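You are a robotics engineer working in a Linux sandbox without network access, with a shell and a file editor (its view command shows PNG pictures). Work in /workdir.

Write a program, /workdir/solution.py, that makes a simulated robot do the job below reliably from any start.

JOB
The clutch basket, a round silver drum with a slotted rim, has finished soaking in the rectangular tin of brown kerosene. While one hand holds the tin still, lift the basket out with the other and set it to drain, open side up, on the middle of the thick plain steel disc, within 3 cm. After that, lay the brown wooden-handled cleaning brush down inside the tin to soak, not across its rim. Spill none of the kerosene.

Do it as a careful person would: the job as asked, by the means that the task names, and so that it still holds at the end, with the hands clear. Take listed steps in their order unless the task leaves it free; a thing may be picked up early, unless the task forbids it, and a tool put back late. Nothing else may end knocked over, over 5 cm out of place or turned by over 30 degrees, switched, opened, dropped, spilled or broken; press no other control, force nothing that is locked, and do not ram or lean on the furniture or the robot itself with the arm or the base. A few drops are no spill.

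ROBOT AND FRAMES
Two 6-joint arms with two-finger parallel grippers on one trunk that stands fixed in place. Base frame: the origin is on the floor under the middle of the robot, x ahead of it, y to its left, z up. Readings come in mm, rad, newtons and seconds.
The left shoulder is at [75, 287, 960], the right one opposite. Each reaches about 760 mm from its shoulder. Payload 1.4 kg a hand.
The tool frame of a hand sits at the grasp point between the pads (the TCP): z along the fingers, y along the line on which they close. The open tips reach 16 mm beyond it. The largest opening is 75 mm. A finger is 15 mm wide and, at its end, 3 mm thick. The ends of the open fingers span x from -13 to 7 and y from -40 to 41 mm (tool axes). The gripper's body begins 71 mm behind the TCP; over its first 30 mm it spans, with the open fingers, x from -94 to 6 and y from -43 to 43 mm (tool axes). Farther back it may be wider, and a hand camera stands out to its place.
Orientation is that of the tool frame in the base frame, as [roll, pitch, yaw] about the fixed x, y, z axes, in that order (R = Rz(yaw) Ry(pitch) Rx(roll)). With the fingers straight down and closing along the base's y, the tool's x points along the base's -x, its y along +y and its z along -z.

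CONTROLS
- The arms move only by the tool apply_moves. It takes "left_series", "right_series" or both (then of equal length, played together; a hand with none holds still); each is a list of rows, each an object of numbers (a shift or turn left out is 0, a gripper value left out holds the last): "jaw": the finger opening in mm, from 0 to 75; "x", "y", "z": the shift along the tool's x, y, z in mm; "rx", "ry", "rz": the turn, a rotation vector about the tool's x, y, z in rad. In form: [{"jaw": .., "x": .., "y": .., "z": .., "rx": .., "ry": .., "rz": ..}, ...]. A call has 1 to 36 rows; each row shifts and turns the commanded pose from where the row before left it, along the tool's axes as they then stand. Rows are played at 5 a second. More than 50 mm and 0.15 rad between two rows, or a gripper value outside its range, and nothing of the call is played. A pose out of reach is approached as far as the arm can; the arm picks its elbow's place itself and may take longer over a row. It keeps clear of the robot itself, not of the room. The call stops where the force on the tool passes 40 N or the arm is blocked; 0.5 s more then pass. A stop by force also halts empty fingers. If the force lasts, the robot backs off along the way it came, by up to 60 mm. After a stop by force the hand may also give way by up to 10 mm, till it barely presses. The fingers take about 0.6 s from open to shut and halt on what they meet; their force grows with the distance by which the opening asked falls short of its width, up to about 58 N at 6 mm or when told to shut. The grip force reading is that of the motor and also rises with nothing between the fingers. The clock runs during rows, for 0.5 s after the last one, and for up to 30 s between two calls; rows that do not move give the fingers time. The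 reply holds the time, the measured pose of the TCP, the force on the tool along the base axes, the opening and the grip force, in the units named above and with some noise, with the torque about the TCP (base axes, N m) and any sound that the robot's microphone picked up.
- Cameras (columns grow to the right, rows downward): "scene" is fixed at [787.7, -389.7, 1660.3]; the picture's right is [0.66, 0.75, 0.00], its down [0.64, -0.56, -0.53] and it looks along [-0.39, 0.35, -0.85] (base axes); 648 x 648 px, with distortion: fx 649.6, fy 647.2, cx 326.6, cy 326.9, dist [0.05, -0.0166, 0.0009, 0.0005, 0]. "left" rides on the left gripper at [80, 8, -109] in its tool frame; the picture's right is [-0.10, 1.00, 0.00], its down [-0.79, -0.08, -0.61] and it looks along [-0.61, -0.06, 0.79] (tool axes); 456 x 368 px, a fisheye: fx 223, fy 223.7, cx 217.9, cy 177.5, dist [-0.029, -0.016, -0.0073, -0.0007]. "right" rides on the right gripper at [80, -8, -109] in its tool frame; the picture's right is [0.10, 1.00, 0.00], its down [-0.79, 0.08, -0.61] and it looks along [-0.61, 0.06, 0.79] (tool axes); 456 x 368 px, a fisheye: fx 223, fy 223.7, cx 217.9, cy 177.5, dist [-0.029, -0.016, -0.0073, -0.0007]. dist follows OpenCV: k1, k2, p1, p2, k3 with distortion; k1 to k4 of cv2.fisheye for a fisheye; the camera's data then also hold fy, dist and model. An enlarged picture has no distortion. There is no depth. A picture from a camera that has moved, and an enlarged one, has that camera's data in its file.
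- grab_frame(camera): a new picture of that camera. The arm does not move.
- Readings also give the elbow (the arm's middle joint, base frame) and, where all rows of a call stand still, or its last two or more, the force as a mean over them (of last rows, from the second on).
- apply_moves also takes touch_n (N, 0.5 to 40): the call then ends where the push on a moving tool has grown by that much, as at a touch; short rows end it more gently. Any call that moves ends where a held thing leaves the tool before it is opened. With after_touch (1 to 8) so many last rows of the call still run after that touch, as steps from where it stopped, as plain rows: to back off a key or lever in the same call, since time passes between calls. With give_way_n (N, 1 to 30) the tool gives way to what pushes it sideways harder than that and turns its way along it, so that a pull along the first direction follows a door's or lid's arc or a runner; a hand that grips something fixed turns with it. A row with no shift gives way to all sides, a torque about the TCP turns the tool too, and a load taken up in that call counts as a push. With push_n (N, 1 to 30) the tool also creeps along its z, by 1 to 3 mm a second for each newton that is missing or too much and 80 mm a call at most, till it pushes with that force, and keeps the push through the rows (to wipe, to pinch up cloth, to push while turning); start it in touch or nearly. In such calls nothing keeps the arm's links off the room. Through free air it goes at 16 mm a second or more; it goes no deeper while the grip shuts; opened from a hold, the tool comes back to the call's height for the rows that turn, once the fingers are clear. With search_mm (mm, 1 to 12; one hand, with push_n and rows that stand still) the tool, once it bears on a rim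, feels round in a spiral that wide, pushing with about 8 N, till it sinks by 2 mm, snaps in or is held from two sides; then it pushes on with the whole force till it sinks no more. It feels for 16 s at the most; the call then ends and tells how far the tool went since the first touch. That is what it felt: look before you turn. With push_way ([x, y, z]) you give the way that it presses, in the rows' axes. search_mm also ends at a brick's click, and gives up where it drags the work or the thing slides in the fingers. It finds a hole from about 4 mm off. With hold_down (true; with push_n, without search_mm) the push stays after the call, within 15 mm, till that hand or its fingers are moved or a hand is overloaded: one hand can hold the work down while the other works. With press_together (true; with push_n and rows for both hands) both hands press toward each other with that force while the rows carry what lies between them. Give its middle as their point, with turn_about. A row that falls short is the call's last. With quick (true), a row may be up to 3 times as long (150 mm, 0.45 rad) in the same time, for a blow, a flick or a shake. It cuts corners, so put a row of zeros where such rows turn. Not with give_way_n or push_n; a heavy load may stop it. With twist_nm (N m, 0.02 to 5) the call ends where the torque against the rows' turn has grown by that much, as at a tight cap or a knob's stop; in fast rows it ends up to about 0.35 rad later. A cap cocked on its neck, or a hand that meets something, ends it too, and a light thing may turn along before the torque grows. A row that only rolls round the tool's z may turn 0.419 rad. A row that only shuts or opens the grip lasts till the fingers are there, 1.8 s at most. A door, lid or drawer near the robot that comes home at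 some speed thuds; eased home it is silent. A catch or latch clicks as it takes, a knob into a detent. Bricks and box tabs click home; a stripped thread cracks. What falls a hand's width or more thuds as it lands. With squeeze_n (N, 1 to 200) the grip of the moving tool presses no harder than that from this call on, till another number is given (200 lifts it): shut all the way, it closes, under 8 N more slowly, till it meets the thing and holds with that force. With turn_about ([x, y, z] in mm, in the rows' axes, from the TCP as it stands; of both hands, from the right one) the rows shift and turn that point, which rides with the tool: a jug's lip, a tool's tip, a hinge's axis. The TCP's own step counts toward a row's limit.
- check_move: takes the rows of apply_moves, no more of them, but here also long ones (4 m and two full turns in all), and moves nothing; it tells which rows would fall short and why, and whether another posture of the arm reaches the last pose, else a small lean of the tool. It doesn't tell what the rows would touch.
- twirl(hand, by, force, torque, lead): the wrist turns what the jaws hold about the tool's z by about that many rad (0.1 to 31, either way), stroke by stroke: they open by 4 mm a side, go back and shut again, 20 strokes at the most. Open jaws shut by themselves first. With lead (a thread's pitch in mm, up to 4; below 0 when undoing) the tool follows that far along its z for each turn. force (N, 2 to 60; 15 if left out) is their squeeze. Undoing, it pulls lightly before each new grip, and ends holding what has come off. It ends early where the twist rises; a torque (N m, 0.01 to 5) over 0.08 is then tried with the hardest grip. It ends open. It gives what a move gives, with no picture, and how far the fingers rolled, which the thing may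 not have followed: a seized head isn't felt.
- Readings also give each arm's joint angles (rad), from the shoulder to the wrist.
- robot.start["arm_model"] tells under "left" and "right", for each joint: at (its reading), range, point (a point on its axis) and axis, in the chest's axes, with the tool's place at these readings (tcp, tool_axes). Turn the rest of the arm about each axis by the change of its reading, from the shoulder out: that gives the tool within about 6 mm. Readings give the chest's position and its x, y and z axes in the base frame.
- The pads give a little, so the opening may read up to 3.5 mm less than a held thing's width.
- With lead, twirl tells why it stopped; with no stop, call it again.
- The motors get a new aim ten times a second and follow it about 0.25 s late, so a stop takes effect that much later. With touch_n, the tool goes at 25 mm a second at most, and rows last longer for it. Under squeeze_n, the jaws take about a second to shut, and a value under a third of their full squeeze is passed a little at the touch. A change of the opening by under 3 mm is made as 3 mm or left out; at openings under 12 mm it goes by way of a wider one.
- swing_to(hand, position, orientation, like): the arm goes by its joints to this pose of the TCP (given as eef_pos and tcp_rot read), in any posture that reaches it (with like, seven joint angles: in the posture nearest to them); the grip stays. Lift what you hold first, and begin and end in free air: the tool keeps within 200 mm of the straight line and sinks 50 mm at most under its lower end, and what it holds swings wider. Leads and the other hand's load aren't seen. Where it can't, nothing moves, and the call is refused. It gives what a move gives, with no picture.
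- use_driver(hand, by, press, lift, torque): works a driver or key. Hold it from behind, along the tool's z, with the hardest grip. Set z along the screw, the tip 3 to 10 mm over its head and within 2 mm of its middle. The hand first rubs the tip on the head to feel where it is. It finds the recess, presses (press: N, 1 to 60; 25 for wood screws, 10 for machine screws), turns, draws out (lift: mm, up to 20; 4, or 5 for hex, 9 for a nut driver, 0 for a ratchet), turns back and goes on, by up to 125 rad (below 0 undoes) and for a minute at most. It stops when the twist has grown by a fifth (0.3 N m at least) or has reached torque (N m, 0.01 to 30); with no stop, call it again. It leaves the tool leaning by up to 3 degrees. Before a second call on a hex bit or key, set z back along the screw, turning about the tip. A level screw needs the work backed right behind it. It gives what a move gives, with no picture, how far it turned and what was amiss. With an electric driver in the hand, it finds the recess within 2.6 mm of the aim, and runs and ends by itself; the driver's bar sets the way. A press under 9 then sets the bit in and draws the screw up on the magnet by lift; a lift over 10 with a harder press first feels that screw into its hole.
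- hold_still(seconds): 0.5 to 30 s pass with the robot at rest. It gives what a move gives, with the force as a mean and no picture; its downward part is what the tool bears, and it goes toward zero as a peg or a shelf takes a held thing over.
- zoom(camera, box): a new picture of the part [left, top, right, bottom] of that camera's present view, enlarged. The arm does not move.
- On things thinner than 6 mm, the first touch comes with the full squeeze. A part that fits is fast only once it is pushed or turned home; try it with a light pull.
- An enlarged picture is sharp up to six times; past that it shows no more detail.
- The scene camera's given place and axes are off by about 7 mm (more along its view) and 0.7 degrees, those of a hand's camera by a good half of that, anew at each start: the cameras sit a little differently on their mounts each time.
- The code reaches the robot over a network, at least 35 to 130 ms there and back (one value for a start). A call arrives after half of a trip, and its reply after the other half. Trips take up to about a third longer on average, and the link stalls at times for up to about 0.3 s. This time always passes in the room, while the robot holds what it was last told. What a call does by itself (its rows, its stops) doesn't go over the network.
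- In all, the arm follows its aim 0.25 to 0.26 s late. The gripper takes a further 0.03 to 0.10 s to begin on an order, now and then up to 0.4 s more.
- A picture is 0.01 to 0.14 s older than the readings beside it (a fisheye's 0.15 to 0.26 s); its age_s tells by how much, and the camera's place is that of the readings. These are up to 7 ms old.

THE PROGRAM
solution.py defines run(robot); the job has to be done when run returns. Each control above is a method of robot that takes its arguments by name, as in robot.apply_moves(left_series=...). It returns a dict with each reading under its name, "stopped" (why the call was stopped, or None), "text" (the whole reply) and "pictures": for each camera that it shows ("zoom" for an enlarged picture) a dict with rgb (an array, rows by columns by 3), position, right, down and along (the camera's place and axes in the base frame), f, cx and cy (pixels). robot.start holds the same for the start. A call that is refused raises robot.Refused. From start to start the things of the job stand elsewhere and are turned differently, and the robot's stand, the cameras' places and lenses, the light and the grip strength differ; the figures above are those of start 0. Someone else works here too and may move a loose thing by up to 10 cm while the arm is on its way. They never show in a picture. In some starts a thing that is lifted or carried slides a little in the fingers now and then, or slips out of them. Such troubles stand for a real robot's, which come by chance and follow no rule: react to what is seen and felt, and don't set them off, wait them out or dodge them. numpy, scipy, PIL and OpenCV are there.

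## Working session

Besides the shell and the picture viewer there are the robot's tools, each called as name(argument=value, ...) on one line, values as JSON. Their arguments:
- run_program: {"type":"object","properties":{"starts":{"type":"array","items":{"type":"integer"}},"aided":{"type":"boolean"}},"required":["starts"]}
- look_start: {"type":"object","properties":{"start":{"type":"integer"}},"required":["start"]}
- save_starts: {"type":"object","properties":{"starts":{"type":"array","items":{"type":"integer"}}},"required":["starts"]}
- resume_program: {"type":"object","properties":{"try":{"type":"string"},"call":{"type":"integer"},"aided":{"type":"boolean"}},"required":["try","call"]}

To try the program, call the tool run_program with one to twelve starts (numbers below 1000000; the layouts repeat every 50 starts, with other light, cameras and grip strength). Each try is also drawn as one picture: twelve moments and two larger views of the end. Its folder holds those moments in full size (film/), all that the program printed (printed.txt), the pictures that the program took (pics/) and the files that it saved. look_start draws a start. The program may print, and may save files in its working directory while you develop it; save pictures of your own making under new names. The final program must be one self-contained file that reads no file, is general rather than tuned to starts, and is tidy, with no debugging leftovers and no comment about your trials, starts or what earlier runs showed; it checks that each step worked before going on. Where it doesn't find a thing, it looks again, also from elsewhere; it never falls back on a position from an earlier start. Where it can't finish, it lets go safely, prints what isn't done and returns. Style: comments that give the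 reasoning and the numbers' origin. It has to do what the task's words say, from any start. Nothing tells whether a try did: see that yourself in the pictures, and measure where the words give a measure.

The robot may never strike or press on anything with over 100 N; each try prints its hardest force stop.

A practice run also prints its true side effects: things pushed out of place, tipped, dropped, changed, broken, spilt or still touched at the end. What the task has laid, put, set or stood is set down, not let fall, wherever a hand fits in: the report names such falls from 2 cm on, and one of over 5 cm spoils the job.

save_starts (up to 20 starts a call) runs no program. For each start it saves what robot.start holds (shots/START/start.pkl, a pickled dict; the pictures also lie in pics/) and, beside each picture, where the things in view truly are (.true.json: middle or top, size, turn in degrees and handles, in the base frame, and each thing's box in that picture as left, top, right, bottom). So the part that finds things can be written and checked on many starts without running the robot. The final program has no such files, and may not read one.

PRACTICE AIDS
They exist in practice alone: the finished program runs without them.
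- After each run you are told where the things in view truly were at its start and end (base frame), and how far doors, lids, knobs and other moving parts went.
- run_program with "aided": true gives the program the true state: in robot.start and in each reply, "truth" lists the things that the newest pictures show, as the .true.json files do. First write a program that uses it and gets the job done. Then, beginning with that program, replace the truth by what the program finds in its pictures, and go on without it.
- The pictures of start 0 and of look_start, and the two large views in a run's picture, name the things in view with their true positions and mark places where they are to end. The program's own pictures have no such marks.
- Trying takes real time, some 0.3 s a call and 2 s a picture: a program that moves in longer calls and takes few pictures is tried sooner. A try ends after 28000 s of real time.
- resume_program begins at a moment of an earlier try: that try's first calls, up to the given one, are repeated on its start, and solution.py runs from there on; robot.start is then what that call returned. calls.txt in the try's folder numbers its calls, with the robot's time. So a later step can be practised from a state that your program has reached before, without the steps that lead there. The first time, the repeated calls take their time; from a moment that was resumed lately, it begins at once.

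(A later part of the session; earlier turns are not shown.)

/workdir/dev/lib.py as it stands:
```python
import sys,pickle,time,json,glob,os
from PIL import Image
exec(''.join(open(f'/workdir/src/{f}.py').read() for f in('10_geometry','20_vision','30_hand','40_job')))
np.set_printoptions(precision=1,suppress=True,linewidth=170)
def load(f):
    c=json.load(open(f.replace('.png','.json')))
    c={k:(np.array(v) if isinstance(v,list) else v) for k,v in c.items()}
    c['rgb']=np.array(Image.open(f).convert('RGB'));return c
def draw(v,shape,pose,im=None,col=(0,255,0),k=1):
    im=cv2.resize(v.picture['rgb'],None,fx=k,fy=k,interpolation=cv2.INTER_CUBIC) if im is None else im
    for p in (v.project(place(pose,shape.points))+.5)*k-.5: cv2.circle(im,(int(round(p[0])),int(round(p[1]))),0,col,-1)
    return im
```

```bash
cd /workdir && cat src/10_geometry.py src/20_vision.py
```

```text
import contextlib
import functools
import itertools
from collections import namedtuple

import cv2
import numpy as np
from scipy.linalg import block_diag
from scipy.spatial.transform import Rotation

# Sizes of the things in mm, measured on enlarged pictures. A thing's pose is a 4 x 4 matrix
# in the base frame, with its origin in the middle of its top.
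BENCH_Z = 760.0
TIN_HALF = np.array([85.3, 105.3])      # to the middle of the rolled rim; the long side is y
TIN_HEIGHT = 75.0
TIN_FLOOR = 3.0                         # inner floor above the bench
KEROSENE_DEPTH = 38.0                   # at most: the tips of the basket's rim stand out of it
BASKET_HEIGHT = 43.0
BASKET_RADIUS = 67.0                    # of the gear ring at its foot
TAB_RADII = (57.0, 61.5)                # the slotted rim: twelve tabs, 17 degrees wide
TAB_ANGLES = np.arange(15, 360, 30)
TAB_HEIGHT = 24.0                       # above the basket's floor
DISC_RADIUS = 59.0
DISC_HEIGHT = 26.0
BRUSH_HEIGHT = 12.5                     # of the handle's top, lying on the bench
HANDLE_THICKNESS = 11.0
# Half-width along the handle up to the ferrule, and along the ferrule; x points to the bristles.
HANDLE_PROFILE = np.array([[-86, 0], [-86, 3.9], [-81.5, 8.5], [-65.7, 10.8], [-32.8, 10.7],
                           [-1.4, 7.7], [13.9, 10.6], [24.9, 22.5], [34.9, 26.6], [45.4, 26.3]])
FERRULE_PROFILE = np.array([[46, 27], [79, 27]])
# With the splayed bristles, as far out as they are stiff enough to catch on a wall.
BRUSH_OUTLINE = np.array([(x, side * y, 0) for side in (-1, 1)
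                          for x, y in (*HANDLE_PROFILE, (118, 37))])

CAMERA = (80, 0, -109)                  # a hand's camera in its tool frame
WORK_AREA = ((280, 800), (-600, 600))   # x and y of the part of the bench that the arms reach
CLEAR_Z = 900.0                         # a basket held at this height passes 25 mm over the tin


class Trouble(Exception):
    """A step cannot be finished."""


class OutOfReach(Trouble):
    """None of the planned poses can be reached."""


# ---------------------------------------------------------------------------------- poses

def shift(x=0.0, y=0.0, z=0.0):
    pose = np.eye(4)
    pose[:3, 3] = x, y, z
    return pose


def spin(vector):
    """Pose that turns by a rotation vector (rad)."""
    pose = np.eye(4)
    pose[:3, :3] = cv2.Rodrigues(np.asarray(vector, float))[0]
    return pose


def turn(x=0.0, y=0.0, z=0.0):
    """Pose that turns by a rotation vector in degrees."""
    return spin(np.radians([x, y, z]))


def inverse(pose):
    return np.linalg.inv(pose)


def place(pose, points):
    return np.asarray(points, float) @ pose[:3, :3].T + pose[:3, 3]


def nudge(pose, step, pivot):
    """The pose turned by step[3:] about the pivot and shifted by step[:3], in base axes."""
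    return shift(*(pivot + step[:3])) @ spin(step[3:]) @ shift(*-pivot) @ pose


def difference(a, b):
    """Shift (mm) and turn (rad) in base axes that take pose a to pose b."""
    return np.r_[b[:3, 3] - a[:3, 3], Rotation.from_matrix(b[:3, :3] @ a[:3, :3].T).as_rotvec()]


def between(a, b, part):
    return nudge(a, difference(a, b) * part, a[:3, 3])


def apart(a, b):
    """Level distance between two poses."""
    return np.linalg.norm(a[:2, 3] - b[:2, 3])


def heading(pose):
    return np.degrees(np.arctan2(pose[1, 0], pose[0, 0]))


def angle(a, b):
    """Degrees by which two poses are turned against each other."""
    return np.degrees(np.linalg.norm(difference(a, b)[3:]))


def raised(pose, height):
    return shift(z=height) @ pose


def around(pose, reach):
    return [(middle - reach, middle + reach) for middle in pose[:2, 3]]


def overlap(area, other):
    return all(low < top and bottom < high for (low, high), (bottom, top) in zip(area, other))


def pointing(tilt):
    """Tool axes with upright pads closing along y, the fingers tilted from down toward x."""
    return turn(y=180 - tilt)


def azimuth(tool):
    """The way that a hand faces, in degrees left of straight ahead."""
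    return np.degrees(np.arctan2(-tool[0, 1], tool[1, 1]))


def lean(pose):
    """Degrees by which a thing's z axis, or a hand's fingers, are off the vertical."""
    return np.degrees(np.arccos(min(abs(pose[2, 2]), 1)))


def levelled(pose):
    """A thing's pose set upright by the smallest turn."""
    axis = np.cross(pose[:3, 2], (0, 0, 1))
    upright = axis / (np.linalg.norm(axis) + 1e-9) * np.radians(lean(pose))
    return nudge(pose, np.r_[0, 0, 0, upright], pose[:3, 3])


def beside_tin(tin, points):
    """Level distance of points from the tin's wall (below 0 inside), and height over its rim."""
    local = place(inverse(tin), points)
    over = np.abs(local[..., :2]) - TIN_HALF
    return np.linalg.norm(np.maximum(over, 0), axis=-1) + np.minimum(over.max(-1), 0), local[..., 2]


def tin_gap(tin, points, side=0):
    """Distance of points from the tin's walls.

    With a side (1 outside, -1 inside), a point on the other side counts by its height alone.
    """
    level, height = beside_tin(tin, points)
    return np.where(level * side < 0, height, np.hypot(level, np.maximum(height, 0)))

# --------------------------------------------------------------------------------- seeing

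RIDGE, BRIGHT, ANY = range(3)   # a thin bright line; an edge bright on its inner side; any edge
# Points on a thing's edges, their outward normals, the kind of edge, and whether it is seen
# always (0), only from behind (-1) or only from the front (1).
Shape = namedtuple("Shape", "points normals kinds facing")
# How well a shape fits (0 to 1), its pose, and the true pose of the hand that saw it.
Sighting = namedtuple("Sighting", "merit pose tool")
# How a thing can come to rest: its top's height, its pitch, what it is on or in if that is not
# the bench, and by how much it must fit better than the usual ways to be believed.
Rest = namedtuple("Rest", "height pitch support handicap", defaults=(0, None, 0))
MISHAP = 0.1


def make_shape(rows):
    points, normals, kinds, facing = map(np.array, zip(*rows))
    return Shape(points.astype(float), normals.astype(float), kinds, facing)


def radial(degrees):
    return np.array([np.cos(np.radians(degrees)), np.sin(np.radians(degrees)), 0.0])


def tin_shape():
    rows, (a, b), corner = [], TIN_HALF, 9.0
    for sign in (-1, 1):
        rows += [((sign * a, y, 0), (sign, 0, 0), RIDGE, 0)
                 for y in np.linspace(corner - b, b - corner, 25)]
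        rows += [((x, sign * b, 0), (0, sign, 0), RIDGE, 0)
                 for x in np.linspace(corner - a, a - corner, 21)]
    for out in map(radial, (45, 135, 225, 315)):
        rows.append((np.sign(out) * (a - corner, b - corner, 0) + corner * out, out, RIDGE, 0))
    return make_shape(rows)


def basket_shape():
    """The tabs' tops. Only their far edges count: a near one has the tab's side behind it."""
    rows, (inner, outer) = [], TAB_RADII
    for tab in TAB_ANGLES:
        for out in map(radial, tab + np.array([-6, 0, 6])):
            rows += [(outer * out, out, BRIGHT, -1), (inner * out, -out, BRIGHT, -1)]
        for sign, z in itertools.product((-1, 1), (0, -2)):
            end = tab + 8.5 * sign
            rows.append((radial(end) * (inner + outer) / 2 + (0, 0, z), radial(end + 90 * sign),
                         BRIGHT, -1))
    # The dark bore in the hub tells the basket from the disc, which is as wide as its rim.
    rows += [(10.5 * out - (0, 0, 19), -out, BRIGHT, 0) for out in map(radial, range(0, 360, 30))]
    return make_shape(rows)


def disc_shape():
    return make_shape([(DISC_RADIUS * out, out, BRIGHT, 0) for out in map(radial, range(0, 360, 5))])


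def brush_shape():
    """Outline of handle and ferrule: the upper edge all round, the lower one where it shows."""
    rows = []
    for profile, top in ((HANDLE_PROFILE, 0), (FERRULE_PROFILE, 1)):
        for (a, b), side in itertools.product(zip(profile, profile[1:]), (-1, 1)):
            length = np.linalg.norm(b - a)
            out = np.array([a[1] - b[1], side * (b[0] - a[0]), 0]) / length
            count = int(length / 4) + 1
            for part in (np.arange(count) + 0.5) / count:
                x, y = a + (b - a) * part
                rows += [((x, side * y, top), out, ANY, 0),
                         ((x, side * y, -top - HANDLE_THICKNESS), out, ANY, 1)]
    # The hanging hole and the ferrule's two bright bands fix the place along the brush.
    rows += [(2.8 * out - (73.4, 0, 0), -out, BRIGHT, 0) for out in map(radial, range(0, 360, 45))]
    rows += [((x, y, 2.2), (1, 0, 0), RIDGE, 0) for x in (50.3, 74) for y in np.linspace(-24, 24, 9)]
    return make_shape(rows)


def spread(level=0.0, height=0.0, tilt=0.0, yaw=0.0):
    """How far a pose may be off (mm and degrees). Each column is a nudge of one deviation."""
    return np.diag([level, level, height, *np.radians([tilt, tilt, yaw])])


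class View:
    """A picture with its camera. A hand's camera is put where that hand truly is."""

    def __init__(self, picture, hand=None):
        self.picture, self.hand = picture, hand
        self.camera = shift(*picture["position"])
        self.camera[:3, :3] = np.transpose([picture[k] for k in ("right", "down", "along")])
        self.tool, self.doubt = self.camera, spread(height=7)   # the scene camera's error
        rgb = picture["rgb"].astype(np.float32)
        # In logarithms an edge's strength does not depend on the light or the colour cast.
        self.colour = cv2.GaussianBlur(np.log(rgb + 20), (0, 0), 0.7)
        self.open = np.ones(rgb.shape[:2], np.uint8)
        if hand:
            self.tool, self.doubt = hand.pose, hand.doubt
            self.camera = hand.pose @ inverse(hand.read) @ self.camera
            self.hide_gripper()
        self.open = cv2.erode(self.open, np.ones((7, 7)), borderValue=0)

    def hide(self, points):
        """Leave out what lies behind the hull of these points."""
        outline = cv2.convexHull(self.project(points).round().astype(np.int32))
        cv2.fillConvexPoly(self.open, outline, 0)

    def hide_gripper(self):
        """Leave out the fisheye's black corners, the fingers and the gripper's body."""
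        rows, columns = np.indices(self.open.shape)
        self.open[np.hypot(columns - self.picture["cx"], rows - self.picture["cy"])
                  > 0.99 * self.picture["f"]] = 0
        spheres = hand_spheres(self.hand.opening)
        finger = spheres[spheres[:, 2] > -70, :3]
        self.hide(place(self.tool, spheres[(spheres[:, 2] < -70) & (spheres[:, 0] < 10), :3]))
        for side in (-1, 1):
            outer = finger[finger[:, 1] * side > 0]
            pad = outer * (1, 0, 1) + (0, side * self.hand.opening / 2, 0)
            self.hide(place(self.tool, np.r_[outer, pad]))

    def project(self, points):
        picture = self.picture
        x, y, z = np.moveaxis((points - self.camera[:3, 3]) @ self.camera[:3, :3], -1, 0)
        if picture.get("model") == "fisheye":
            radius = np.hypot(x, y) + 1e-9
            theta = np.minimum(np.arctan2(radius, z), 1.3)      # the polynomial folds back later
            scale = theta * np.polyval([*picture["dist"][::-1], 1], theta ** 2) / radius
            x, y = x * scale, y * scale
        else:
            x, y = x / np.maximum(z, 1), y / np.maximum(z, 1)
            k1, k2, p1, p2, k3 = picture.get("dist", np.zeros(5))
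            square = np.minimum(x * x + y * y, 1.5)
            scale = np.polyval([k3, k2, k1, 1], square)
            x, y = (x * scale + 2 * p1 * x * y + p2 * (square + 2 * x * x),
                    y * scale + 2 * p2 * x * y + p1 * (square + 2 * y * y))
        return np.stack([picture["f"] * x + picture["cx"],
                         picture.get("fy", picture["f"]) * y + picture["cy"]], -1)

    def shows(self, points, tin=None):
        """Which points are in the picture and hidden neither by the gripper nor by the tin."""
        shown = sample(self.open, self.project(points), cv2.BORDER_CONSTANT) > 0
        if tin is not None:
            # Follow the sight line up to the rim's height: it must not pass through a wall.
            sight = self.camera[:3, 3] - points
            part = np.clip((tin[2, 3] + 2 - points[..., 2]) / np.maximum(sight[..., 2], 1), 0, 1)
            inside = beside_tin(tin, points)[0] < 0
            for share in (0.33, 0.67, 1):
                level = beside_tin(tin, points + sight * (share * part)[..., None])[0]
                shown &= (part == 0) | np.where(inside, level < -3, level > 3)
        return shown


def sample(image, pixels, border=cv2.BORDER_REPLICATE):
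    grid = np.float32(pixels).reshape(-1, pixels.shape[-2], 2)
    values = cv2.remap(image, grid, None, cv2.INTER_LINEAR, borderMode=border)
    return values.reshape(pixels.shape[:-1] + image.shape[2:])


def edge_responses(colour_at):
    """Strength of each kind of edge, from the colours at offsets (px) along its normal."""
    def grey(colour):
        return (colour[..., 1] + colour[..., 2]) / 2    # kerosene is dark in green and blue
    change = colour_at(-1) - colour_at(1)
    step = grey(change)
    flanks = np.maximum(grey(colour_at(-2.5)), grey(colour_at(2.5)))
    # On the far side the rim is barely brighter than the wall; the step behind it helps there.
    ridge = 1.5 * (grey(colour_at(0)) - flanks) + 0.25 * np.abs(step)
    # Brown wood can be as bright as the grey bench: red against blue tells them apart.
    tinted = 0.6 * np.abs(step) + 1.5 * np.abs(change[..., 0] - change[..., 2])
    return ridge, step, tinted


def find_edges(view, pixels, across, kinds, reach):
    """Offset (px) and strength (0 to 1) of the best edge within reach across each point."""
    offsets = np.arange(-reach, reach + 0.1, 0.5)
    response = np.choose(kinds[:, None], edge_responses(
        lambda k: sample(view.colour, pixels[:, None] + (offsets + k)[:, None] * across[:, None])))
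    response = response * np.exp(-0.5 * (offsets / (1.2 * reach)) ** 2)
    rows, peak = np.arange(len(pixels)), np.clip(response.argmax(1), 1, len(offsets) - 2)
    a, b, c = (response[rows, peak + k] for k in (-1, 0, 1))
    fraction = np.clip((c - a) / np.maximum(2 * (2 * b - a - c), 1e-6), -1, 1)
    return offsets[peak] + 0.5 * fraction, np.clip(b / 0.3, 0, 1)


def track(view, shape, guess, doubt, amounts, tin):
    """Pull a shape onto the picture's edges, looking less far in each round.

    A nudge of the thing and one about the TCP, for the hand's error, are both solved for, in
    amounts of their doubts. These decide which of the two takes up what is seen.
    """
    tcp, score, seen = view.tool[:3, 3], 0.0, 0.0
    for reach in (12, 9, 6, 4, 3, 2, 2):
        nudges = doubt @ amounts
        pose = nudge(nudge(guess, nudges[:6], guess[:3, 3]), nudges[6:], tcp)
        points, normals = place(pose, shape.points), shape.normals @ pose[:3, :3].T
        sight = view.camera[:3, 3] - points
        front = (sight * normals).sum(1) / np.linalg.norm(sight, axis=1)
        turned_to_us = shape.facing * (front - 0.1) >= 0
        used = turned_to_us & view.shows(points, tin)
        seen = used.sum() / turned_to_us.sum()
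        if used.sum() < 12:
            return amounts, 0.0, 0.0
        points, normals = points[used], normals[used]
        pixels = view.project(points)
        slopes = np.stack([view.project(points + axis) - pixels for axis in np.eye(3)], -1)
        along = np.einsum("nij,nj->ni", slopes, np.cross(normals, pose[:3, 2]))
        across = along[:, ::-1] * (1, -1) / (np.linalg.norm(along, axis=1)[:, None] + 1e-9)
        gain = np.einsum("ni,nij->nj", across, slopes)
        outward = np.where((gain * normals).sum(1) < 0, -1, 1)[:, None]
        across, gain = across * outward, gain * outward
        offsets, strength = find_edges(view, pixels, across, shape.kinds[used], reach)
        jacobian = np.c_[gain, np.cross(points - pose[:3, 3], gain),
                         gain, np.cross(points - tcp, gain)] @ doubt
        step = np.zeros(len(amounts))
        for _ in range(4):
            # Stray edges lose their weight; neighbouring points are not independent, hence / 3.
            misses = offsets - jacobian @ step
            weights = strength / (1 + (4 * misses / reach) ** 2) ** 2 / max(0.7, reach / 4) ** 2 / 3
            step = np.linalg.solve(jacobian.T @ (jacobian * weights[:, None]) + np.eye(len(step)),
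                                   jacobian.T @ (weights * offsets) - amounts)
        amounts = amounts + step
        score = np.mean(strength * np.exp(-(offsets - jacobian @ step) ** 2))
    # Seen from afar and edge-on, an outline shrinks to some pixels and would fit any clutter.
    size = cv2.contourArea(cv2.convexHull(np.float32(pixels)))
    return amounts, score * min(size / 1000, 1), seen


def fit(view, shape, guess, thing_doubt, tin=None, tries=1):
    """Best of some tracks from scattered starts. Straying far from the guess costs merit."""
    doubt = block_diag(thing_doubt, view.doubt)
    scatter = np.random.default_rng(0).normal(size=(tries, doubt.shape[1])) * 0.7
    scatter[0] = 0
    sightings = []
    for start in scatter:
        amounts, score, seen = track(view, shape, guess, doubt, start, tin)
        nudges = doubt @ amounts
        hand_error = nudge(np.eye(4), nudges[6:], view.tool[:3, 3])
        sightings.append(Sighting(score * np.sqrt(seen) - 0.002 * amounts @ amounts,
                                  nudge(guess, nudges[:6], guess[:3, 3]),
                                  inverse(hand_error) @ view.tool))
    return best_of(sightings)


def best_of(sightings):
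    return max(sightings, key=lambda sighting: sighting.merit)


def search(view, shape, height, yaws, area, tin):
    """The six likeliest poses of a level thing with its top at this height, anywhere in the area.

    The picture is redrawn as seen from above on that level, where the outline has its true
    size; its edges then vote for each place on a 2.5 mm grid and each yaw.
    """
    cell = 2.5
    margin = int(np.linalg.norm(shape.points, axis=1).max() / cell) + 2
    (x0, x1), (y0, y1) = area
    xs = x0 + cell * np.arange(-margin, (x1 - x0) // cell + margin, 0.5)
    ys = y0 + cell * np.arange(-margin, (y1 - y0) // cell + margin, 0.5)
    plane = np.stack([*np.meshgrid(xs, ys), np.full((len(ys), len(xs)), height)], -1)
    top = sample(view.colour, view.project(plane))
    shown = view.shows(plane[::2, ::2], tin)
    grid = np.moveaxis(np.indices(top.shape[:2], np.float32)[::-1], 0, -1)
    responses = [edge_responses(lambda k: sample(top, grid + np.float32(k * radial(way)[:2])))
                 for way in range(0, 360, 20)]
    votes = {}
    for way, kind in itertools.product(range(18), set(shape.kinds)):
        # Taking off the response along the edge keeps clutter from voting for everything.
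        along = np.maximum(responses[(way + 4) % 18][kind], responses[(way + 14) % 18][kind])
        strength = np.clip((responses[way][kind] - np.maximum(along, 0)) / 0.25, 0, 1)
        strength = cv2.dilate(np.float32(strength), np.ones((5, 5)))[::2, ::2]
        votes[way, kind] = np.where(shown, strength, np.float32(0.25))
    level = shape.points[:, 2] > -1
    rows, columns = np.subtract(shown.shape, 2 * margin)
    best, best_yaw = np.zeros((rows, columns), np.float32), np.zeros((rows, columns))
    for yaw in yaws:
        steps = np.rint(place(turn(z=yaw), shape.points[level]) / cell).astype(int) + margin
        normals = place(turn(z=yaw), shape.normals[level])
        ways = np.rint(np.degrees(np.arctan2(normals[:, 1], normals[:, 0])) / 20).astype(int) % 18
        total = sum(votes[way, kind][j:j + rows, i:i + columns]
                    for (i, j, _), way, kind in zip(steps, ways, shape.kinds[level]))
        best_yaw[total > best] = yaw
        best = np.maximum(best, total)
    poses = []
    for _ in range(6):
        j, i = np.unravel_index(best.argmax(), best.shape)
        poses.append(shift(x0 + i * cell, y0 + j * cell, height) @ turn(z=best_yaw[j, i]))
        cv2.circle(best, (int(i), int(j)), 8, 0, -1)
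    return poses


class Thing:
    """A thing of the job: what it looks like, and its pose as last seen (None when lost)."""

    def __init__(self, name, shape, rests, period, sure, bulk=None, leanings=None):
        self.name, self.shape, self.rests = name, shape, rests
        self.period = period            # it looks the same after a turn by so many degrees
        self.sure = sure                # a merit that clutter does not reach
        self.bulk = bulk                # for what is carried: points whose hull holds all of it
        self.leanings = leanings        # gives the poses in which it can lean on a tin
        self.pose = None

    def spot(self, view, area, tin):
        """The best sighting of the thing: on the bench within an area, or on another thing."""
        facing = 0 if self.pose is None else heading(self.pose)
        yaws = facing + np.arange(-self.period / 2, self.period / 2, 4)
        # One track finds its way from about a degree off; a hand's tilt is unsure both ways.
        tries = 10 + int(10 * np.degrees(view.doubt[3, 3]) ** 2)
        sightings = []
        for height, pitch, support, handicap in self.rests:
            where = area
            if support:
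                if support.pose is None or not overlap(area, around(support.pose, 60)):
                    continue
                where = around(support.pose, 60)
            guesses = [(pose, tries // 10) for pose in search(view, self.shape, height, yaws, where, tin)]
            if self.pose is not None and (not support or apart(self.pose, support.pose) < 60):
                guesses.append((shift(*self.pose[:2, 3], height) @ turn(z=facing), tries))
            # What leans or floats does so at no exact angle.
            doubt = spread(8, 4, 3, 3) if abs(pitch) > 2 else spread(level=8, yaw=3)
            for guess, count in guesses:
                sighting = fit(view, self.shape, guess @ turn(y=pitch), doubt, tin, count)
                cost = max(handicap, self.surprise(sighting.pose))
                sightings.append(sighting._replace(merit=sighting.merit - cost))
        best = best_of(sightings)
        if self.bulk is not None and best.merit < self.sure + 0.15:
            return best_of([best, self.spot_leaning(view, best.pose, tin)])
        return best

    def spot_leaning(self, view, roughly, tin):
        """A dropped thing may lean in any way: try it as it was last seen, and against the tin.

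        The latter is left to the scene camera. From low down, clutter fits too many of those poses.
        """
        guesses, known = [roughly], self.pose is not None and lean(self.pose) > 10
        if known:
            guesses.append(self.pose)
        if self.leanings and tin is not None and not view.hand:
            trials = [fit(view, self.shape, pose, spread(8, 5, 5, 4), tin) for pose in self.leanings(tin)]
            guesses += [trial.pose for trial in sorted(trials, key=lambda trial: -trial.merit)[:8]]
        best = best_of(fit(view, self.shape, pose, spread(8, 10, 7, 4), tin, 30) for pose in guesses)
        return best._replace(merit=best.merit - (self.surprise(best.pose) if known else MISHAP))

    def surprise(self, pose):
        """Things are seldom moved, and clutter offers many other places: they must fit better.

        The cameras disagree by up to 30 mm and 10 degrees.
        """
        known = self.pose is not None and apart(pose, self.pose) < 30 and angle(pose, self.pose) < 20
        return 0 if known else MISHAP


def leaning_baskets(tin):
    """The basket with one edge on the ground and its underside against a wall, inside or outside."""
    depth = TIN_HEIGHT - TIN_FLOOR
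    for wall, outside, tilt, along, yaw in itertools.product(
            range(4), (0, 180), (15, 25, 35, 45, 55), range(-60, 61, 20), (0, 10, 20)):
        foot = min(depth / np.sin(np.radians(tilt)), 2 * BASKET_RADIUS) * np.cos(np.radians(tilt))
        if outside or abs(along) < TIN_HALF[1 - wall % 2] - BASKET_RADIUS + 5:
            yield (tin @ turn(z=90 * wall) @ shift(TIN_HALF[wall % 2], along, -depth) @ turn(z=outside)
                   @ shift(-foot) @ turn(y=-tilt) @ shift(BASKET_RADIUS, 0, BASKET_HEIGHT) @ turn(z=yaw))


def job_things():
    ring = np.array([radial(way) for way in range(0, 360, 20)])
    basket_bulk = np.r_[ring * (TAB_RADII[1] + 3), ring * (BASKET_RADIUS + 3) - (0, 0, BASKET_HEIGHT)]
    brush_bulk = np.r_[BRUSH_OUTLINE, BRUSH_OUTLINE - (0, 0, BRUSH_HEIGHT)]
    rim, disc_top = BENCH_Z + TIN_HEIGHT, BENCH_Z + DISC_HEIGHT
    tin = Thing("tin", tin_shape(), [Rest(rim)], 180, 0.35)
    disc = Thing("disc", disc_shape(), [Rest(disc_top)], 1, 0.28)
    basket_rests = [Rest(BENCH_Z + TIN_FLOOR + BASKET_HEIGHT), Rest(disc_top + BASKET_HEIGHT, 0, disc)]
    brush_rests = [Rest(BENCH_Z + BRUSH_HEIGHT, -1),        # the ferrule lifts its head a little
                   Rest(BENCH_Z + 27, -7, tin),             # soaking: the head floats
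                   Rest(rim + BRUSH_HEIGHT, 0, tin, MISHAP),                # across the rim
                   Rest(rim - 15, 22, tin, MISHAP), Rest(rim - 32, -21, tin, MISHAP)]   # one end on it
    return (tin, Thing("basket", basket_shape(), basket_rests, 30, 0.28, basket_bulk, leaning_baskets),
            disc, Thing("brush", brush_shape(), brush_rests, 360, 0.38, brush_bulk))
```

```bash
cd /workdir && cat src/30_hand.py; cat dev/wrap.py dev/fake.py dev/edit.py dev/full.py
```

```text
# ----------------------------------------------------------------------------------- arms

class Hand:
    """One arm with its gripper and camera. Poses going in and out are true poses.

    The motors' readings are some mm and degrees off; the camera measures that error (see
    correct), and the hand takes it into account. The soft joints trail their command by their
    friction and their load, so each joint is commanded that far ahead.
    """

    JOINTS = [0, 1, 3, 4, 5, 6]             # the third of the seven readings is not a joint
    # About 80 % of how far each joint trails in free motion: falling short is mended by one
    # more step the same way, while overshooting means crossing the whole dead band again.
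    FRICTION = np.radians([0.15, 0.6, 0.35, 0.35, 0.28, 0.28])
    MOST_LOAD = 0.14                        # rad; about twice what the basket weighs the wrist down
    FIRST_DOUBT = spread(5, 7, 4, 3)        # the readings are off by up to 8 degrees
    # rad: the elbow at full stretch, and the bends that leave 4 and 25 mm of reach in hand.
    ELBOW_STRETCHED, ELBOW_TIGHT, ELBOW_EASY = 0.27, 0.45, 0.85

    def __init__(self, robot, name):
        self.robot, self.name = robot, name
        self.side = 1 if name == "left" else -1
        start, model = robot.start, robot.start["arm_model"][name]
        chest = shift(*start["chest position"])
        chest[:3, :3] = np.transpose(start["chest axes"])
        self.model_angles = np.array(model["at"])[self.JOINTS]
        self.limits = np.array(model["range"])[self.JOINTS].T + [[0.01], [-0.01]]
        self.limits[0, 2] = self.ELBOW_STRETCHED
        self.pivots = place(chest, model["point"])[self.JOINTS]
        self.axes = (np.array(model["axis"]) @ chest[:3, :3].T)[self.JOINTS]
        tool = shift(*model["tcp"])
        tool[:3, :3] = Rotation.from_matrix(np.transpose(model["tool_axes"])).as_matrix()
        self.model_tool = chest @ tool
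        self.offset = np.zeros(3)           # true minus read position, base axes
        self.twist = np.zeros(3)            # the same for the orientation, by wrist joint
        self.doubt = self.FIRST_DOUBT       # how far the true pose may still be off
        self.load = np.zeros(6)             # how far gravity holds each joint off its command
        self.idle_load = self.load          # the same with empty fingers
        self.shut = False
        self.carried = None                 # the thing in the fingers
        self.held = np.eye(4)               # its pose in the tool frame
        self.way_back = []                  # poses that lead back to where it was taken from
        self.take_readings(start)
        self.command = self.read

    def take_readings(self, reply):
        self.read = shift(*reply[self.name + "_eef_pos"])
        self.read[:3, :3] = Rotation.from_euler("xyz", reply[self.name + "_tcp_rot"]).as_matrix()
        self.opening = reply[self.name + "_opening"]
        seed = np.array(reply[self.name + "_joint angles"])[self.JOINTS]
        self.angles = self.solve(self.read, seed)[0]

    def wrist_axes(self, pose):
        """The wrist turns across the arm's plane, along the fingers, and square to both."""
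        across = np.cross((0, 0, 1), pose[:3, 3] - self.pivots[0])
        across /= np.linalg.norm(across)
        return np.c_[across, pose[:3, 2], np.cross(across, pose[:3, 2])]

    def error(self, read):
        return np.r_[self.offset, self.wrist_axes(read) @ self.twist]

    @property
    def pose(self):
        return nudge(self.read, self.error(self.read), self.read[:3, 3])

    def correct(self, true_pose):
        error = difference(self.read, true_pose)
        self.offset, self.twist = error[:3], np.linalg.solve(self.wrist_axes(self.read), error[3:])
        self.doubt = spread(2, 4, 1, 1)     # what a change of posture or load adds again

    def as_read(self, pose):
        roughly = nudge(pose, -self.error(pose), pose[:3, 3])
        return nudge(pose, -self.error(roughly), pose[:3, 3])

    def forward(self, angles):
        """Tool pose at these joint angles, and its Jacobian."""
        link, pivots, axes = np.eye(4), [], []
        for pivot, axis, angle in zip(self.pivots, self.axes, angles - self.model_angles):
            pivots.append(place(link, pivot))
            axes.append(link[:3, :3] @ axis)
            joint = spin(axis * angle)
            joint[:3, 3] = pivot - joint[:3, :3] @ pivot
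            link = link @ joint
        tool = link @ self.model_tool
        return tool, np.c_[np.cross(axes, tool[:3, 3] - pivots), axes].T

    def solve(self, pose, angles):
        """Joint angles for a pose as read, by damped least squares, and the mm they miss it by."""
        weights = np.array([1, 1, 1, 200, 200, 200.0])      # a turn counts at the hand's length
        for _ in range(25):
            tool, jacobian = self.forward(angles)
            error = difference(tool, pose) * weights
            if np.linalg.norm(error) < 0.1:
                break
            jacobian = jacobian * weights[:, None]
            step = np.linalg.solve(jacobian.T @ jacobian + 20 * np.eye(6), jacobian.T @ error)
            angles = np.clip(angles + step / max(1, np.abs(step).max() / 0.5), *self.limits)
        return angles, np.linalg.norm(error)

    def ease(self, pose):
        """1 for a pose that leaves room for corrections, falling to 0 as the arm is stretched.

        It is 0, too, where a joint is within 5 degrees of its stop.
        """
        angles, short = self.solve(self.as_read(pose), self.model_angles)
        spare = min((angles - self.limits[0]).min(), (self.limits[1] - angles).min())
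        if short > 1 or spare < np.radians(5):
            return 0.0
        return np.interp(angles[2], (self.ELBOW_TIGHT, self.ELBOW_EASY), (0, 1))

    def over(self, pose, height=None):
        """A pose raised, by default clear of all things, and drawn back if the arm is too short."""
        height = max(0.0, CLEAR_Z - pose[2, 3]) if height is None else height
        most = 0.4 * (pose[2, 3] + height - BENCH_Z)        # less where things are near
        return max((shift(-back, 0, height) @ pose for back in np.linspace(0, most, 5)),
                   key=lambda above: min(self.ease(above), 0.6))

    def viewpoints(self, pose):
        """Poses from which to look at the place of a grasp or a placing, on the way down to it.

        What is carried hides the place when it is any nearer. An empty hand first stays 45 mm
        short, so that the near side of the thing is in the picture. It looks again lower down,
        with its camera still 55 mm above the tin's rim, so that it sees in.
        """
        clear = CLEAR_Z - pose[2, 3]
        if self.carried:
            return [self.over(pose, max(55.0, clear))]
        low = max(40.0, BENCH_Z + TIN_HEIGHT + 55 - place(pose, CAMERA)[2])
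        high = [self.over(shift(*-short * radial(azimuth(pose))) @ pose, max(low + 40, clear))
                for short in (45, 0)]
        return [max(high, key=lambda above: min(self.ease(above), 0.3)), self.over(pose, low)]

    def play(self, rows, **options):
        try:
            reply = self.robot.apply_moves(**{self.name + "_series": rows}, **options)
        except self.robot.Refused as refusal:
            raise Trouble(f"a move of the {self.name} hand was refused: {refusal}")
        self.take_readings(reply)
        if reply["stopped"] or "out of reach" in reply["text"]:
            self.command = self.read        # either makes the measured pose the commanded one
            raise Trouble(f"the {self.name} hand stopped short: {reply['stopped'] or 'out of reach'}")

    def drive(self, goal, speed):
        """Take the command to a goal along a straight line, easing in and out."""
        start, way = self.command, difference(self.command, goal)
        # Five rows a second; easing makes the middle rows 1.5 times the mean, hence 0.095 rad
        # to stay under the limit of 0.15.
        count = int(max(np.linalg.norm(way[:3]) * 5 / speed, np.linalg.norm(way[3:]) / 0.095)) + 1
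        parts = np.arange(count + 1) / count
        poses = [between(start, goal, part) for part in parts ** 2 * (3 - 2 * parts)]
        rows = []
        for a, b in zip(poses, poses[1:]):
            step = difference(a, b).reshape(2, 3) @ a[:3, :3]
            rows.append(dict(zip(("x", "y", "z", "rx", "ry", "rz"), map(float, step.ravel()))))
        rows.append({"x": 0.0})             # a still row lets the arm catch up before it is read
        for first in range(0, len(rows), 36):
            self.play(rows[first:first + 36])
        self.command = goal
        if self.carried and not self.grips():
            raise Trouble(f"the {self.carried.name} has left the fingers")

    def step_to(self, pose, speed):
        """One move with each joint commanded ahead; returns how far the joints then trail."""
        goal, near = self.as_read(pose), self.angles
        for part in (0.25, 0.5, 0.75):
            near = self.solve(between(self.read, goal, part), near)[0]
        angles, short = self.solve(goal, near)
        if short > 10:
            raise OutOfReach(f"the {self.name} hand does not reach that far")
        way = np.clip((angles - near) / np.radians(0.03), -1, 1)
        aim = np.clip(angles + self.load + way * self.FRICTION, *self.limits)
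        self.drive(self.forward(aim)[0], speed)
        return aim - self.angles

    def learn(self, lag):
        """In free air, what friction does not explain of a lag is load."""
        load = np.clip(self.load, lag - self.FRICTION, lag + self.FRICTION)
        self.load = np.clip(load, -self.MOST_LOAD, self.MOST_LOAD)

    def miss(self, pose):
        """Distance from a pose in mm; a turn counts as far as it moves the gripper's body."""
        return np.linalg.norm(difference(self.pose, pose) * [1, 1, 1, 100, 100, 100])

    def move(self, pose, speed=120, within=np.inf):
        """Go to a pose in free air, stepping again while it is missed by over `within` mm."""
        for _ in range(4):
            self.learn(self.step_to(pose, speed))
            if self.miss(pose) < within:
                return
        if self.miss(pose) > 12:
            raise Trouble(f"the {self.name} hand does not get to where it is sent")

    def travel(self, pose, within=3):
        """Go up, across above everything on the bench, and down to a pose."""
        if apart(self.pose, pose) > 15 or angle(self.pose, pose) > 8:
            if self.pose[2, 3] < CLEAR_Z - 8:
                self.move(self.over(self.pose), within=8)
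            swing = azimuth(pose) - azimuth(self.pose)
            if abs(swing) > 120:
                # The short way round might lead backward, through the wrist's stop.
                halfway = between(self.pose, self.over(pose), 0.5)
                halfway[:3, :3] = (turn(z=swing / 2) @ self.pose)[:3, :3]
                self.move(halfway)
            if pose[2, 3] < CLEAR_Z:
                self.move(self.over(pose))
        self.move(pose, within=within)

    def lower(self, pose):
        """Go down to a pose among things, in short steps, and stop if something is in the way.

        The arm gives about 0.4 N for each mm that it is held back: one step is 10 N at most.
        A second step to the same pose makes up for friction, but not for an obstacle.
        """
        def held_back():
            return self.miss(raised(goal, min(self.pose[2, 3] - goal[2, 3], 0)))
        start = self.pose
        count = int(self.miss(pose) / 25) + 1
        for part in np.arange(1, count + 1) / count:
            goal, load = between(start, pose, part), self.load
            self.learn(self.step_to(goal, 60))
            if 9 < held_back() < 15:
                self.learn(self.step_to(goal, 60))
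            if held_back() > 9:
                self.load = load
                raise Trouble(f"something is in the way of the {self.name} hand")
        if self.miss(pose) > 3:
            self.move(pose, 60, within=3)

    def touch_down(self, pose):
        """Go on down past a pose till something bears the hand; returns its height over the pose.

        The force reading is blurred by friction, but a soft arm that stays behind its aim
        by 5 mm is touching, and with only some 2 N.
        """
        for below in np.arange(pose[2, 3] - self.pose[2, 3] + 8, 21, 4):
            self.step_to(raised(pose, -below), 40)
            height = self.pose[2, 3] - pose[2, 3]
            if height + below > 5:
                return height
        raise Trouble(f"the {self.name} hand feels nothing under it")

    def jaws(self, opening, **options):
        self.play([{"jaw": float(opening)}, {"x": 0.0}], **options)

    def grips(self):
        """Shut on nothing the opening reads about 0; the thinnest thing held reads 3 mm."""
        return self.opening > 1.5

    def grip(self, force, widest):
        self.idle_load, self.shut = self.load, True
        self.jaws(0, squeeze_n=force)
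        if not self.grips() or self.opening > widest:
            raise Trouble(f"the {self.name} hand's grip missed (opening {self.opening:.0f} mm)")

    def release(self, opening):
        """Open. The lead for a load comes off first, or the freed hand would spring up."""
        if self.carried:
            self.carried, self.held, self.load = None, np.eye(4), self.idle_load
            self.step_to(self.pose, 40)
        self.jaws(opening)
        self.shut = False


@functools.lru_cache
def hand_spheres(opening):
    """The hand as spheres (x, y, z, radius) in the tool frame, for planning round the tin.

    The fingers are wedges: 3 mm thick at the tip and, as the hand camera shows them, 25 mm
    at the root. The camera is a 30 mm cube on a rod from the wrist.
    """
    spheres = []
    for z, back, thickness in ((14, -13, 3), (-5, -20, 6), (-25, -35, 11), (-46, -55, 18),
                               (-67, -75, 25)):
        for x, y in itertools.product(np.linspace(back, 6, 4), (-1, 1)):
            spheres.append((x, y * (opening / 2 + thickness), z, 0))
    for x, y, z in itertools.product((-94, -44, 6), (-43, -20, 0, 20, 43), (-71, -86, -101)):
        spheres.append((x, y, z, 0))
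    spheres += [(-44, 0, z, 36) for z in (-130, -170, -210)]
    spheres += [(x, 0, -109 - (80 - x) / 3, 8) for x in (0, 20, 40, 60)] + [(*CAMERA, 26)]
    return np.array(spheres, float)


def room_round(tool, opening, tin):
    """Least gap to the tin's walls as the hand comes straight down to a pose.

    All but the fingers must also stay above the bench and out of the kerosene.
    """
    spheres = hand_spheres(opening)
    middles, radii = place(tool, spheres[:, :3]), spheres[:, 3]
    fingers = spheres[:, 2] > -70
    side = fingers * np.sign(beside_tin(tin, tool[:3, 3])[0])       # both on the TCP's side
    to_walls = min((tin_gap(tin, middles + (0, 0, up), side) - radii).min() for up in (0, 20, 40, 60))
    ground = BENCH_Z + KEROSENE_DEPTH * (beside_tin(tin, middles)[0] < 0)
    return min(to_walls, (middles[:, 2] - radii - ground)[~fingers].min())


def room_between(tool, other_tool):
    """Least gap between two hands."""
    spheres = hand_spheres(30)
    gaps = place(tool, spheres[:, :3])[:, None] - place(other_tool, spheres[:, :3])
    return (np.linalg.norm(gaps, axis=2) - spheres[:, 3] - spheres[:, 3, None]).min()


def standing(tilt):
    """A tilted tool above the origin, with the lowest edge of its fingertips at height 0."""
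    return raised(pointing(tilt), -place(pointing(tilt), [(-13, 0, 16), (7, 0, 16)])[:, 2].min())


# ---- development logging only
import pickle, time, copy
np.set_printoptions(precision=1, suppress=True, linewidth=200)
LOG = open('log.txt', 'w'); REC = []; TRUTH = {}; NOW = [0]
def note(*a): print(f'{NOW[0]:5.1f}', *a, file=LOG, flush=True)
def D(a, b): return difference(a, b) * [1, 1, 1, 57.3, 57.3, 57.3]
def desc(p): return f"{p[:3,3]} az{azimuth(p):.0f} t{np.degrees(np.arccos(-p[2,2])):.0f}"
def tdesc(p): return f"{p[:3,3]} y{heading(p):.0f} p{-np.degrees(np.arcsin(p[2,0])):.0f} r{np.degrees(np.arcsin(p[2,1])):.0f}"
def tr(n):
    t = TRUTH.get(n)
    return '' if not t else f"T{t['centre']} y{t.get('yaw')} s{t.get('tilt')}"
def wrap(owner, name, after):
    old = getattr(owner, name)
    def new(*a, **k):
        try: r = old(*a, **k)
        except Trouble as e:
            note('  !', name, e); raise
        after(r, *a, **k); return r
    setattr(owner, name, new)
_pic = Job.picture
def picture(self, camera):
    r = self.robot.grab_frame(camera=camera); TRUTH.clear()
    TRUTH.update({t['name'].split()[-1]: t for t in r.get('truth', [])})
    return r['pictures'][camera]
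Job.picture = picture
_tr = Hand.take_readings
def take(self, reply): NOW[0] = reply.get('t', 0); _tr(self, reply)
Hand.take_readings = take
def rec(kind, view, **k):
    REC.append(dict(kind=kind, picture=dict(view.picture), camera=view.camera, tool=view.tool, doubt=view.doubt, open=view.open.copy(), truth=dict(TRUTH), **k))
    return len(REC) - 1
def a_spot(r, self, thing, view, area):
    n = rec('spot', view, name=thing.name, pose=thing.pose, area=area, tin=self.tin.pose, result=tuple(r))
    note(f'#{n} spot', thing.name, view.hand.name if view.hand else 'scene', f'm{r.merit:.2f}', tdesc(r.pose), 'hand', D(view.tool, r.tool), tr(thing.name))
wrap(Job, 'spot', a_spot)
_sh = Job.see_held
def see_held(self, hand, picture):
    global fit
    before = hand.pose @ hand.held; old = fit; got = []
    def f(*a, **k): got.append((a[0], old(*a, **k))); return got[-1][1]
    fit = f
    try: _sh(self, hand, picture)
    finally: fit = old
    view, r = got[-1]
    n = rec('held', view, name=hand.carried.name, pose=before, tin=self.tin.pose, result=tuple(r))
    now = hand.pose @ inverse(r.tool) @ r.pose
    note(f'#{n} held', hand.carried.name, f'm{r.merit:.2f}', tdesc(now), 'slid', D(before, now), 'open', hand.opening, tr(hand.carried.name))
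Job.see_held = see_held
wrap(Hand, 'touch_down', lambda r, h, p: note(h.name, f'touch {r:.1f}', D(p, h.pose)))
wrap(Hand, 'grip', lambda r, h, *a, **k: note(h.name, 'grip', h.opening))
wrap(Hand, 'release', lambda r, h, *a, **k: note(h.name, 'release', desc(h.pose)))
wrap(Hand, 'lower', lambda r, h, p: note(h.name, 'lowered', desc(p), D(p, h.pose)))
_bit = Job.brush_in_tin
def a_move(r, h, p, *a, **k):
    if h.miss(p) > 6: note(h.name, 'MISS', desc(p), D(p, h.pose), np.degrees(h.load))
wrap(Hand, 'move', a_move)
wrap(Hand, 'play', lambda *a, **k: None)
STEPS = []
_st = Hand.step_to
def step_to(self, pose, speed):
    before, load = self.angles, self.load
    lag = _st(self, pose, speed)
    STEPS.append(dict(t=NOW[0], name=self.name, before=before, load=load, aim=lag + self.angles, after=self.angles, goal=self.solve(self.as_read(pose), self.angles)[0], miss=D(pose, self.pose), carried=self.carried and self.carried.name, pos=pose[:3, 3]))
    return lag
Hand.step_to = step_to
_choose = choose
def choose(hand, options, former=None, loyalty=0):
    p = _choose(hand, options, former, loyalty)
    if former is None or apart(p, former) > 15 or angle(p, former) > 8: note(hand.name, 'plan', desc(p))
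    return p
_run = run
def run(robot):
    t0 = time.process_time()
    try: _run(robot)
    finally:
        note('cpu', round(time.process_time() - t0)); pickle.dump(REC, open('rec.pkl', 'wb')); pickle.dump(STEPS, open('steps.pkl', 'wb'))

# ---- development only: stands in for someone moving things, by shifting what the program believes
_need = Job.need
_come = Job.come_over
FAKE = dict(early=0, late=set())
def rng_for(self): return np.random.default_rng(int(abs(self.robot.start['left_eef_pos'][0]) * 10 + abs(self.robot.start['right_eef_pos'][1]) * 1000))
def need(self, hand, *things):
    _need(self, hand, *things)
    if things == (self.disc, self.basket) and not FAKE['early']:
        FAKE['early'] = 1; g = rng_for(self); FAKE['g'] = g
        for th in (self.disc, self.brush):
            for _ in range(100):
                p = shift(*95 * radial(g.uniform(0, 360))) @ th.pose @ turn(z=g.uniform(-40, 40) * (th is self.brush))
                if beside_tin(self.tin.pose, place(p, th.shape.points))[0].min() > 35 and 370 < p[0, 3] < 680: break
            th.pose = p; note('FAKE early', th.name, tdesc(p))
Job.need = need
def come(self, hand, thing, plan):
    goal = _come(self, hand, thing, plan)
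    if thing in (self.disc, self.brush) and thing not in FAKE['late']:
        FAKE['late'].add(thing); g = FAKE['g']; d = g.choice([35, 50, 65, 80, 100])
        for _ in range(100):
            s = shift(*d * radial(g.uniform(0, 360)))
            if beside_tin(self.tin.pose, place(s @ thing.pose, thing.shape.points))[0].min() > 40 and hand.ease(s @ goal) > .5 and hand.ease(s @ hand.pose) > .2: break
        else: return goal
        note('FAKE late', thing.name, s[:3, 3]); thing.pose = s @ thing.pose; goal = s @ goal
        hand.travel(s @ hand.pose)
    return goal
Job.come_over = come
def sub(f,a,b):
    f={'g':'src/10_geometry.py','v':'src/20_vision.py','h':'src/30_hand.py','j':'src/40_job.py'}.get(f,f)
    s=open(f).read(); assert s.count(a)==1,(f,a,s.count(a)); open(f,'w').write(s.replace(a,b))
def cut(f,a,b,new):
    f={'g':'src/10_geometry.py','v':'src/20_vision.py','h':'src/30_hand.py','j':'src/40_job.py'}.get(f,f)
    s=open(f).read(); assert s.count(a)==1,(f,a,s.count(a)); i=s.index(a); j=s.index(b,i) if b else len(s); open(f,'w').write(s[:i]+new+s[j:])
# whole recorded views, upright, with the hidden part darkened and the recorded fit in green
from t_rec import *
ims=[]
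for a in sys.argv[1:]:
    run,n=a.split(':');r=pickle.load(open(f'runs/{run}/rec.pkl','rb'))[int(n)];v=mkview(r)
    th={t.name:t for t in job_things()}[r['name']];b=Sighting(*r['result']);p=v.tool@inverse(b.tool)@b.pose;k=1.5
    im=np.clip(255*(v.picture['rgb']/255.)**.7,0,255)
    im[v.open==0]*=(1,.6,.6)
    im=cv2.resize(im.astype(np.uint8),None,fx=k,fy=k,interpolation=cv2.INTER_CUBIC)
    for q in (v.project(place(p,th.shape.points))+.5)*k-.5: cv2.circle(im,tuple(map(int,q.round())),0,(0,255,0),-1)
    if im.shape[0]<600: im=im[::-1,::-1]
    ims.append(im[:552,:684] if im.shape[0]<600 else im[250:802,150:834])
while len(ims)%2: ims.append(ims[0]*0)
Image.fromarray(np.vstack([np.hstack(ims[i:i+2]) for i in range(0,len(ims),2)])).save('dev/a.png')
```

```bash
cd /workdir && python3 dev/full.py 022_start34:4 022_start34:6 022_start34:7 022_start34:0; cat dev/t_rec.py; cut -c1-190 runs/022_start19/log.txt | head -24
```

```text
from lib import *
def mkview(r):
    v=View(r['picture']);v.camera=r['camera'];v.tool=r['tool'];v.open=r['open']
    v.doubt=np.diag(r['doubt']) if np.ndim(r['doubt'])==1 else r['doubt'];return v
def tdesc(p): return f"{p[:3,3]} y{heading(p):.0f} p{-np.degrees(np.arcsin(p[2,0])):.1f} r{np.degrees(np.arcsin(p[2,1])):.1f}"
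def grip_doubt(tool,sig=(5,3,5,1.5,4,1.5)):
    return block_diag(tool[:3,:3],tool[:3,:3])@np.diag(np.r_[sig[:3],np.radians(sig[3:])])
if __name__=='__main__':
  R=pickle.load(open(sys.argv[1]+'/rec.pkl','rb'));which=list(map(int,sys.argv[3:])) or range(len(R))
  for n in which:
    r=R[n]
    if r['name']!=sys.argv[2] and sys.argv[2]!='all':continue
    things={t.name:t for t in job_things()};th=things[r['name']];things['tin'].pose=r['tin'];th.pose=r['pose'];v=mkview(r);T=r['truth'].get(r['name'])
    t0=time.time()
    if r['kind']=='spot':
        b=th.spot(v,r['area'],None if th.name=='tin' else r['tin']);p=b.pose
    else:
        v.doubt=grip_doubt(v.tool);b=fit(v,th.shape,r['pose'],spread(),r['tin'],tries=16);p=v.tool@inverse(b.tool)@b.pose
    print(n,r['kind'],r['name'],'scene' if r['picture']['rgb'].shape[0]>600 else 'hand',f"old {r['result'][0]:.2f} new {b.merit:.2f}",tdesc(p),difference(v.tool,b.tool)*[1,1,1,57,57,57],T and (T['centre'],T['yaw'],T['tilt']),f'{time.time()-t0:.1f}s')
  0.0 #0 spot tin scene m0.63 [591.1  10.7 835. ] y-0 p-0 r0 hand [ 0.   0.   4.4  0.   0.  -0. ] T[610.0, 20.0, 797.0] y-90.0 s0
  0.0 #1 spot brush scene m0.72 [500.  230.5 772.5] y-42 p-1 r0 hand [ 0.   0.  -4.9  0.   0.  -0. ] T[514.0, 238.0, 767.0] y-42.0 s1
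  0.0 #2 spot disc scene m0.82 [ 605.7 -275.1  786. ] y-0 p-0 r0 hand [ 0.   0.  -0.3  0.   0.  -0. ] T[624.0, -266.0, 773.0] y157.0 s0
  0.0 #3 spot basket scene m0.63 [593.9  11.9 806. ] y-0 p-0 r0 hand [ 0.   0.  -3.8  0.   0.  -0. ] T[610.0, 20.0, 785.0] y-90.0 s0
  0.0 FAKE early disc [ 512.3 -292.1  786. ] y-0 p-0 r0
  0.0 FAKE early brush [514.7 324.3 772.5] y-6 p-1 r-1
  6.5 left plan [541.6 116.2 825. ] az-0 t37
  9.7 #4 spot tin left m0.43 [606.5  28.6 835. ] y1 p-0 r0 hand [-1.1  0.8 -1.1 -0.6 -2.9  0.3] T[610.0, 20.0, 797.0] y-90.0 s0
 12.9 #5 spot tin left m0.43 [606.8  27.8 835. ] y1 p-0 r0 hand [-0.   0.  -1.1 -0.1  0.3  0. ] T[610.0, 20.0, 797.0] y-90.0 s0
 16.0 #6 spot tin left m0.39 [606.9  27.3 835. ] y1 p-0 r0 hand [-0.   0.   1.2  0.1 -0.3  0. ] T[610.0, 20.0, 797.0] y-90.0 s0
 18.9 left lowered [554.9 131.6 825. ] az1 t37 [-0.8  0.4 -2.7  0.  -0.1  0.1]
 22.6 left grip 3.5
 23.9 right plan [578.5 -45.3 798.4] az-15 t44
 27.6 #7 spot tin right m0.41 [608.6  29.5 835. ] y1 p-0 r0 hand [-0.9 -1.  -3.7 -3.   3.4  0.1] T[610.0, 20.0, 797.0] y-90.0 s0
 27.6 #8 spot basket right m0.50 [605.3  28.7 806. ] y1 p-0 r0 hand [ 0.1  0.  -1.4 -0.  -0.  -0. ] T[610.0, 20.0, 785.0] y-90.0 s0
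 31.2 #9 spot tin right m0.39 [608.2  28.7 835. ] y0 p-0 r0 hand [ 0.   0.  -0.9  0.  -0.2 -0.2] T[610.0, 20.0, 797.0] y-90.0 s0
 31.2 #10 spot basket right m0.53 [605.2  27.7 806. ] y0 p-0 r0 hand [ 0.   0.1 -2.2 -0.1 -0.2  0.1] T[610.0, 20.0, 785.0] y-90.0 s0
 37.8 #11 spot tin right m0.33 [609.3  27.7 835. ] y0 p-0 r0 hand [-0.1  0.1 -2.1 -0.1 -0.6  0. ] T[610.0, 20.0, 797.0] y-90.0 s0
 37.8 #12 spot basket right m0.55 [604.9  27.8 806. ] y0 p-0 r0 hand [ 0.1  0.  -5.8  0.4 -0.4  0. ] T[610.0, 20.0, 785.0] y-90.0 s0
 42.9 right lowered [589.7 -29.5 804.7] az-15 t41 [ 0.2  0.4 -0.6 -0.  -0.3  0. ]
 48.5 right touch -10.7 [  3.    2.3 -10.7   0.5  -0.9  -0.1]
 51.1 right grip 5.3
 55.3 right MISS [593.2 -31.9 800. ] az-15 t42 [-6.4 -3.9 -6.3 -0.9  1.7  0.1] [-0.1 -1.6 -1.  -0.6  0.   0.2]
 64.9 right plan [ 495.6 -349.5  813. ] az-15 t42
```

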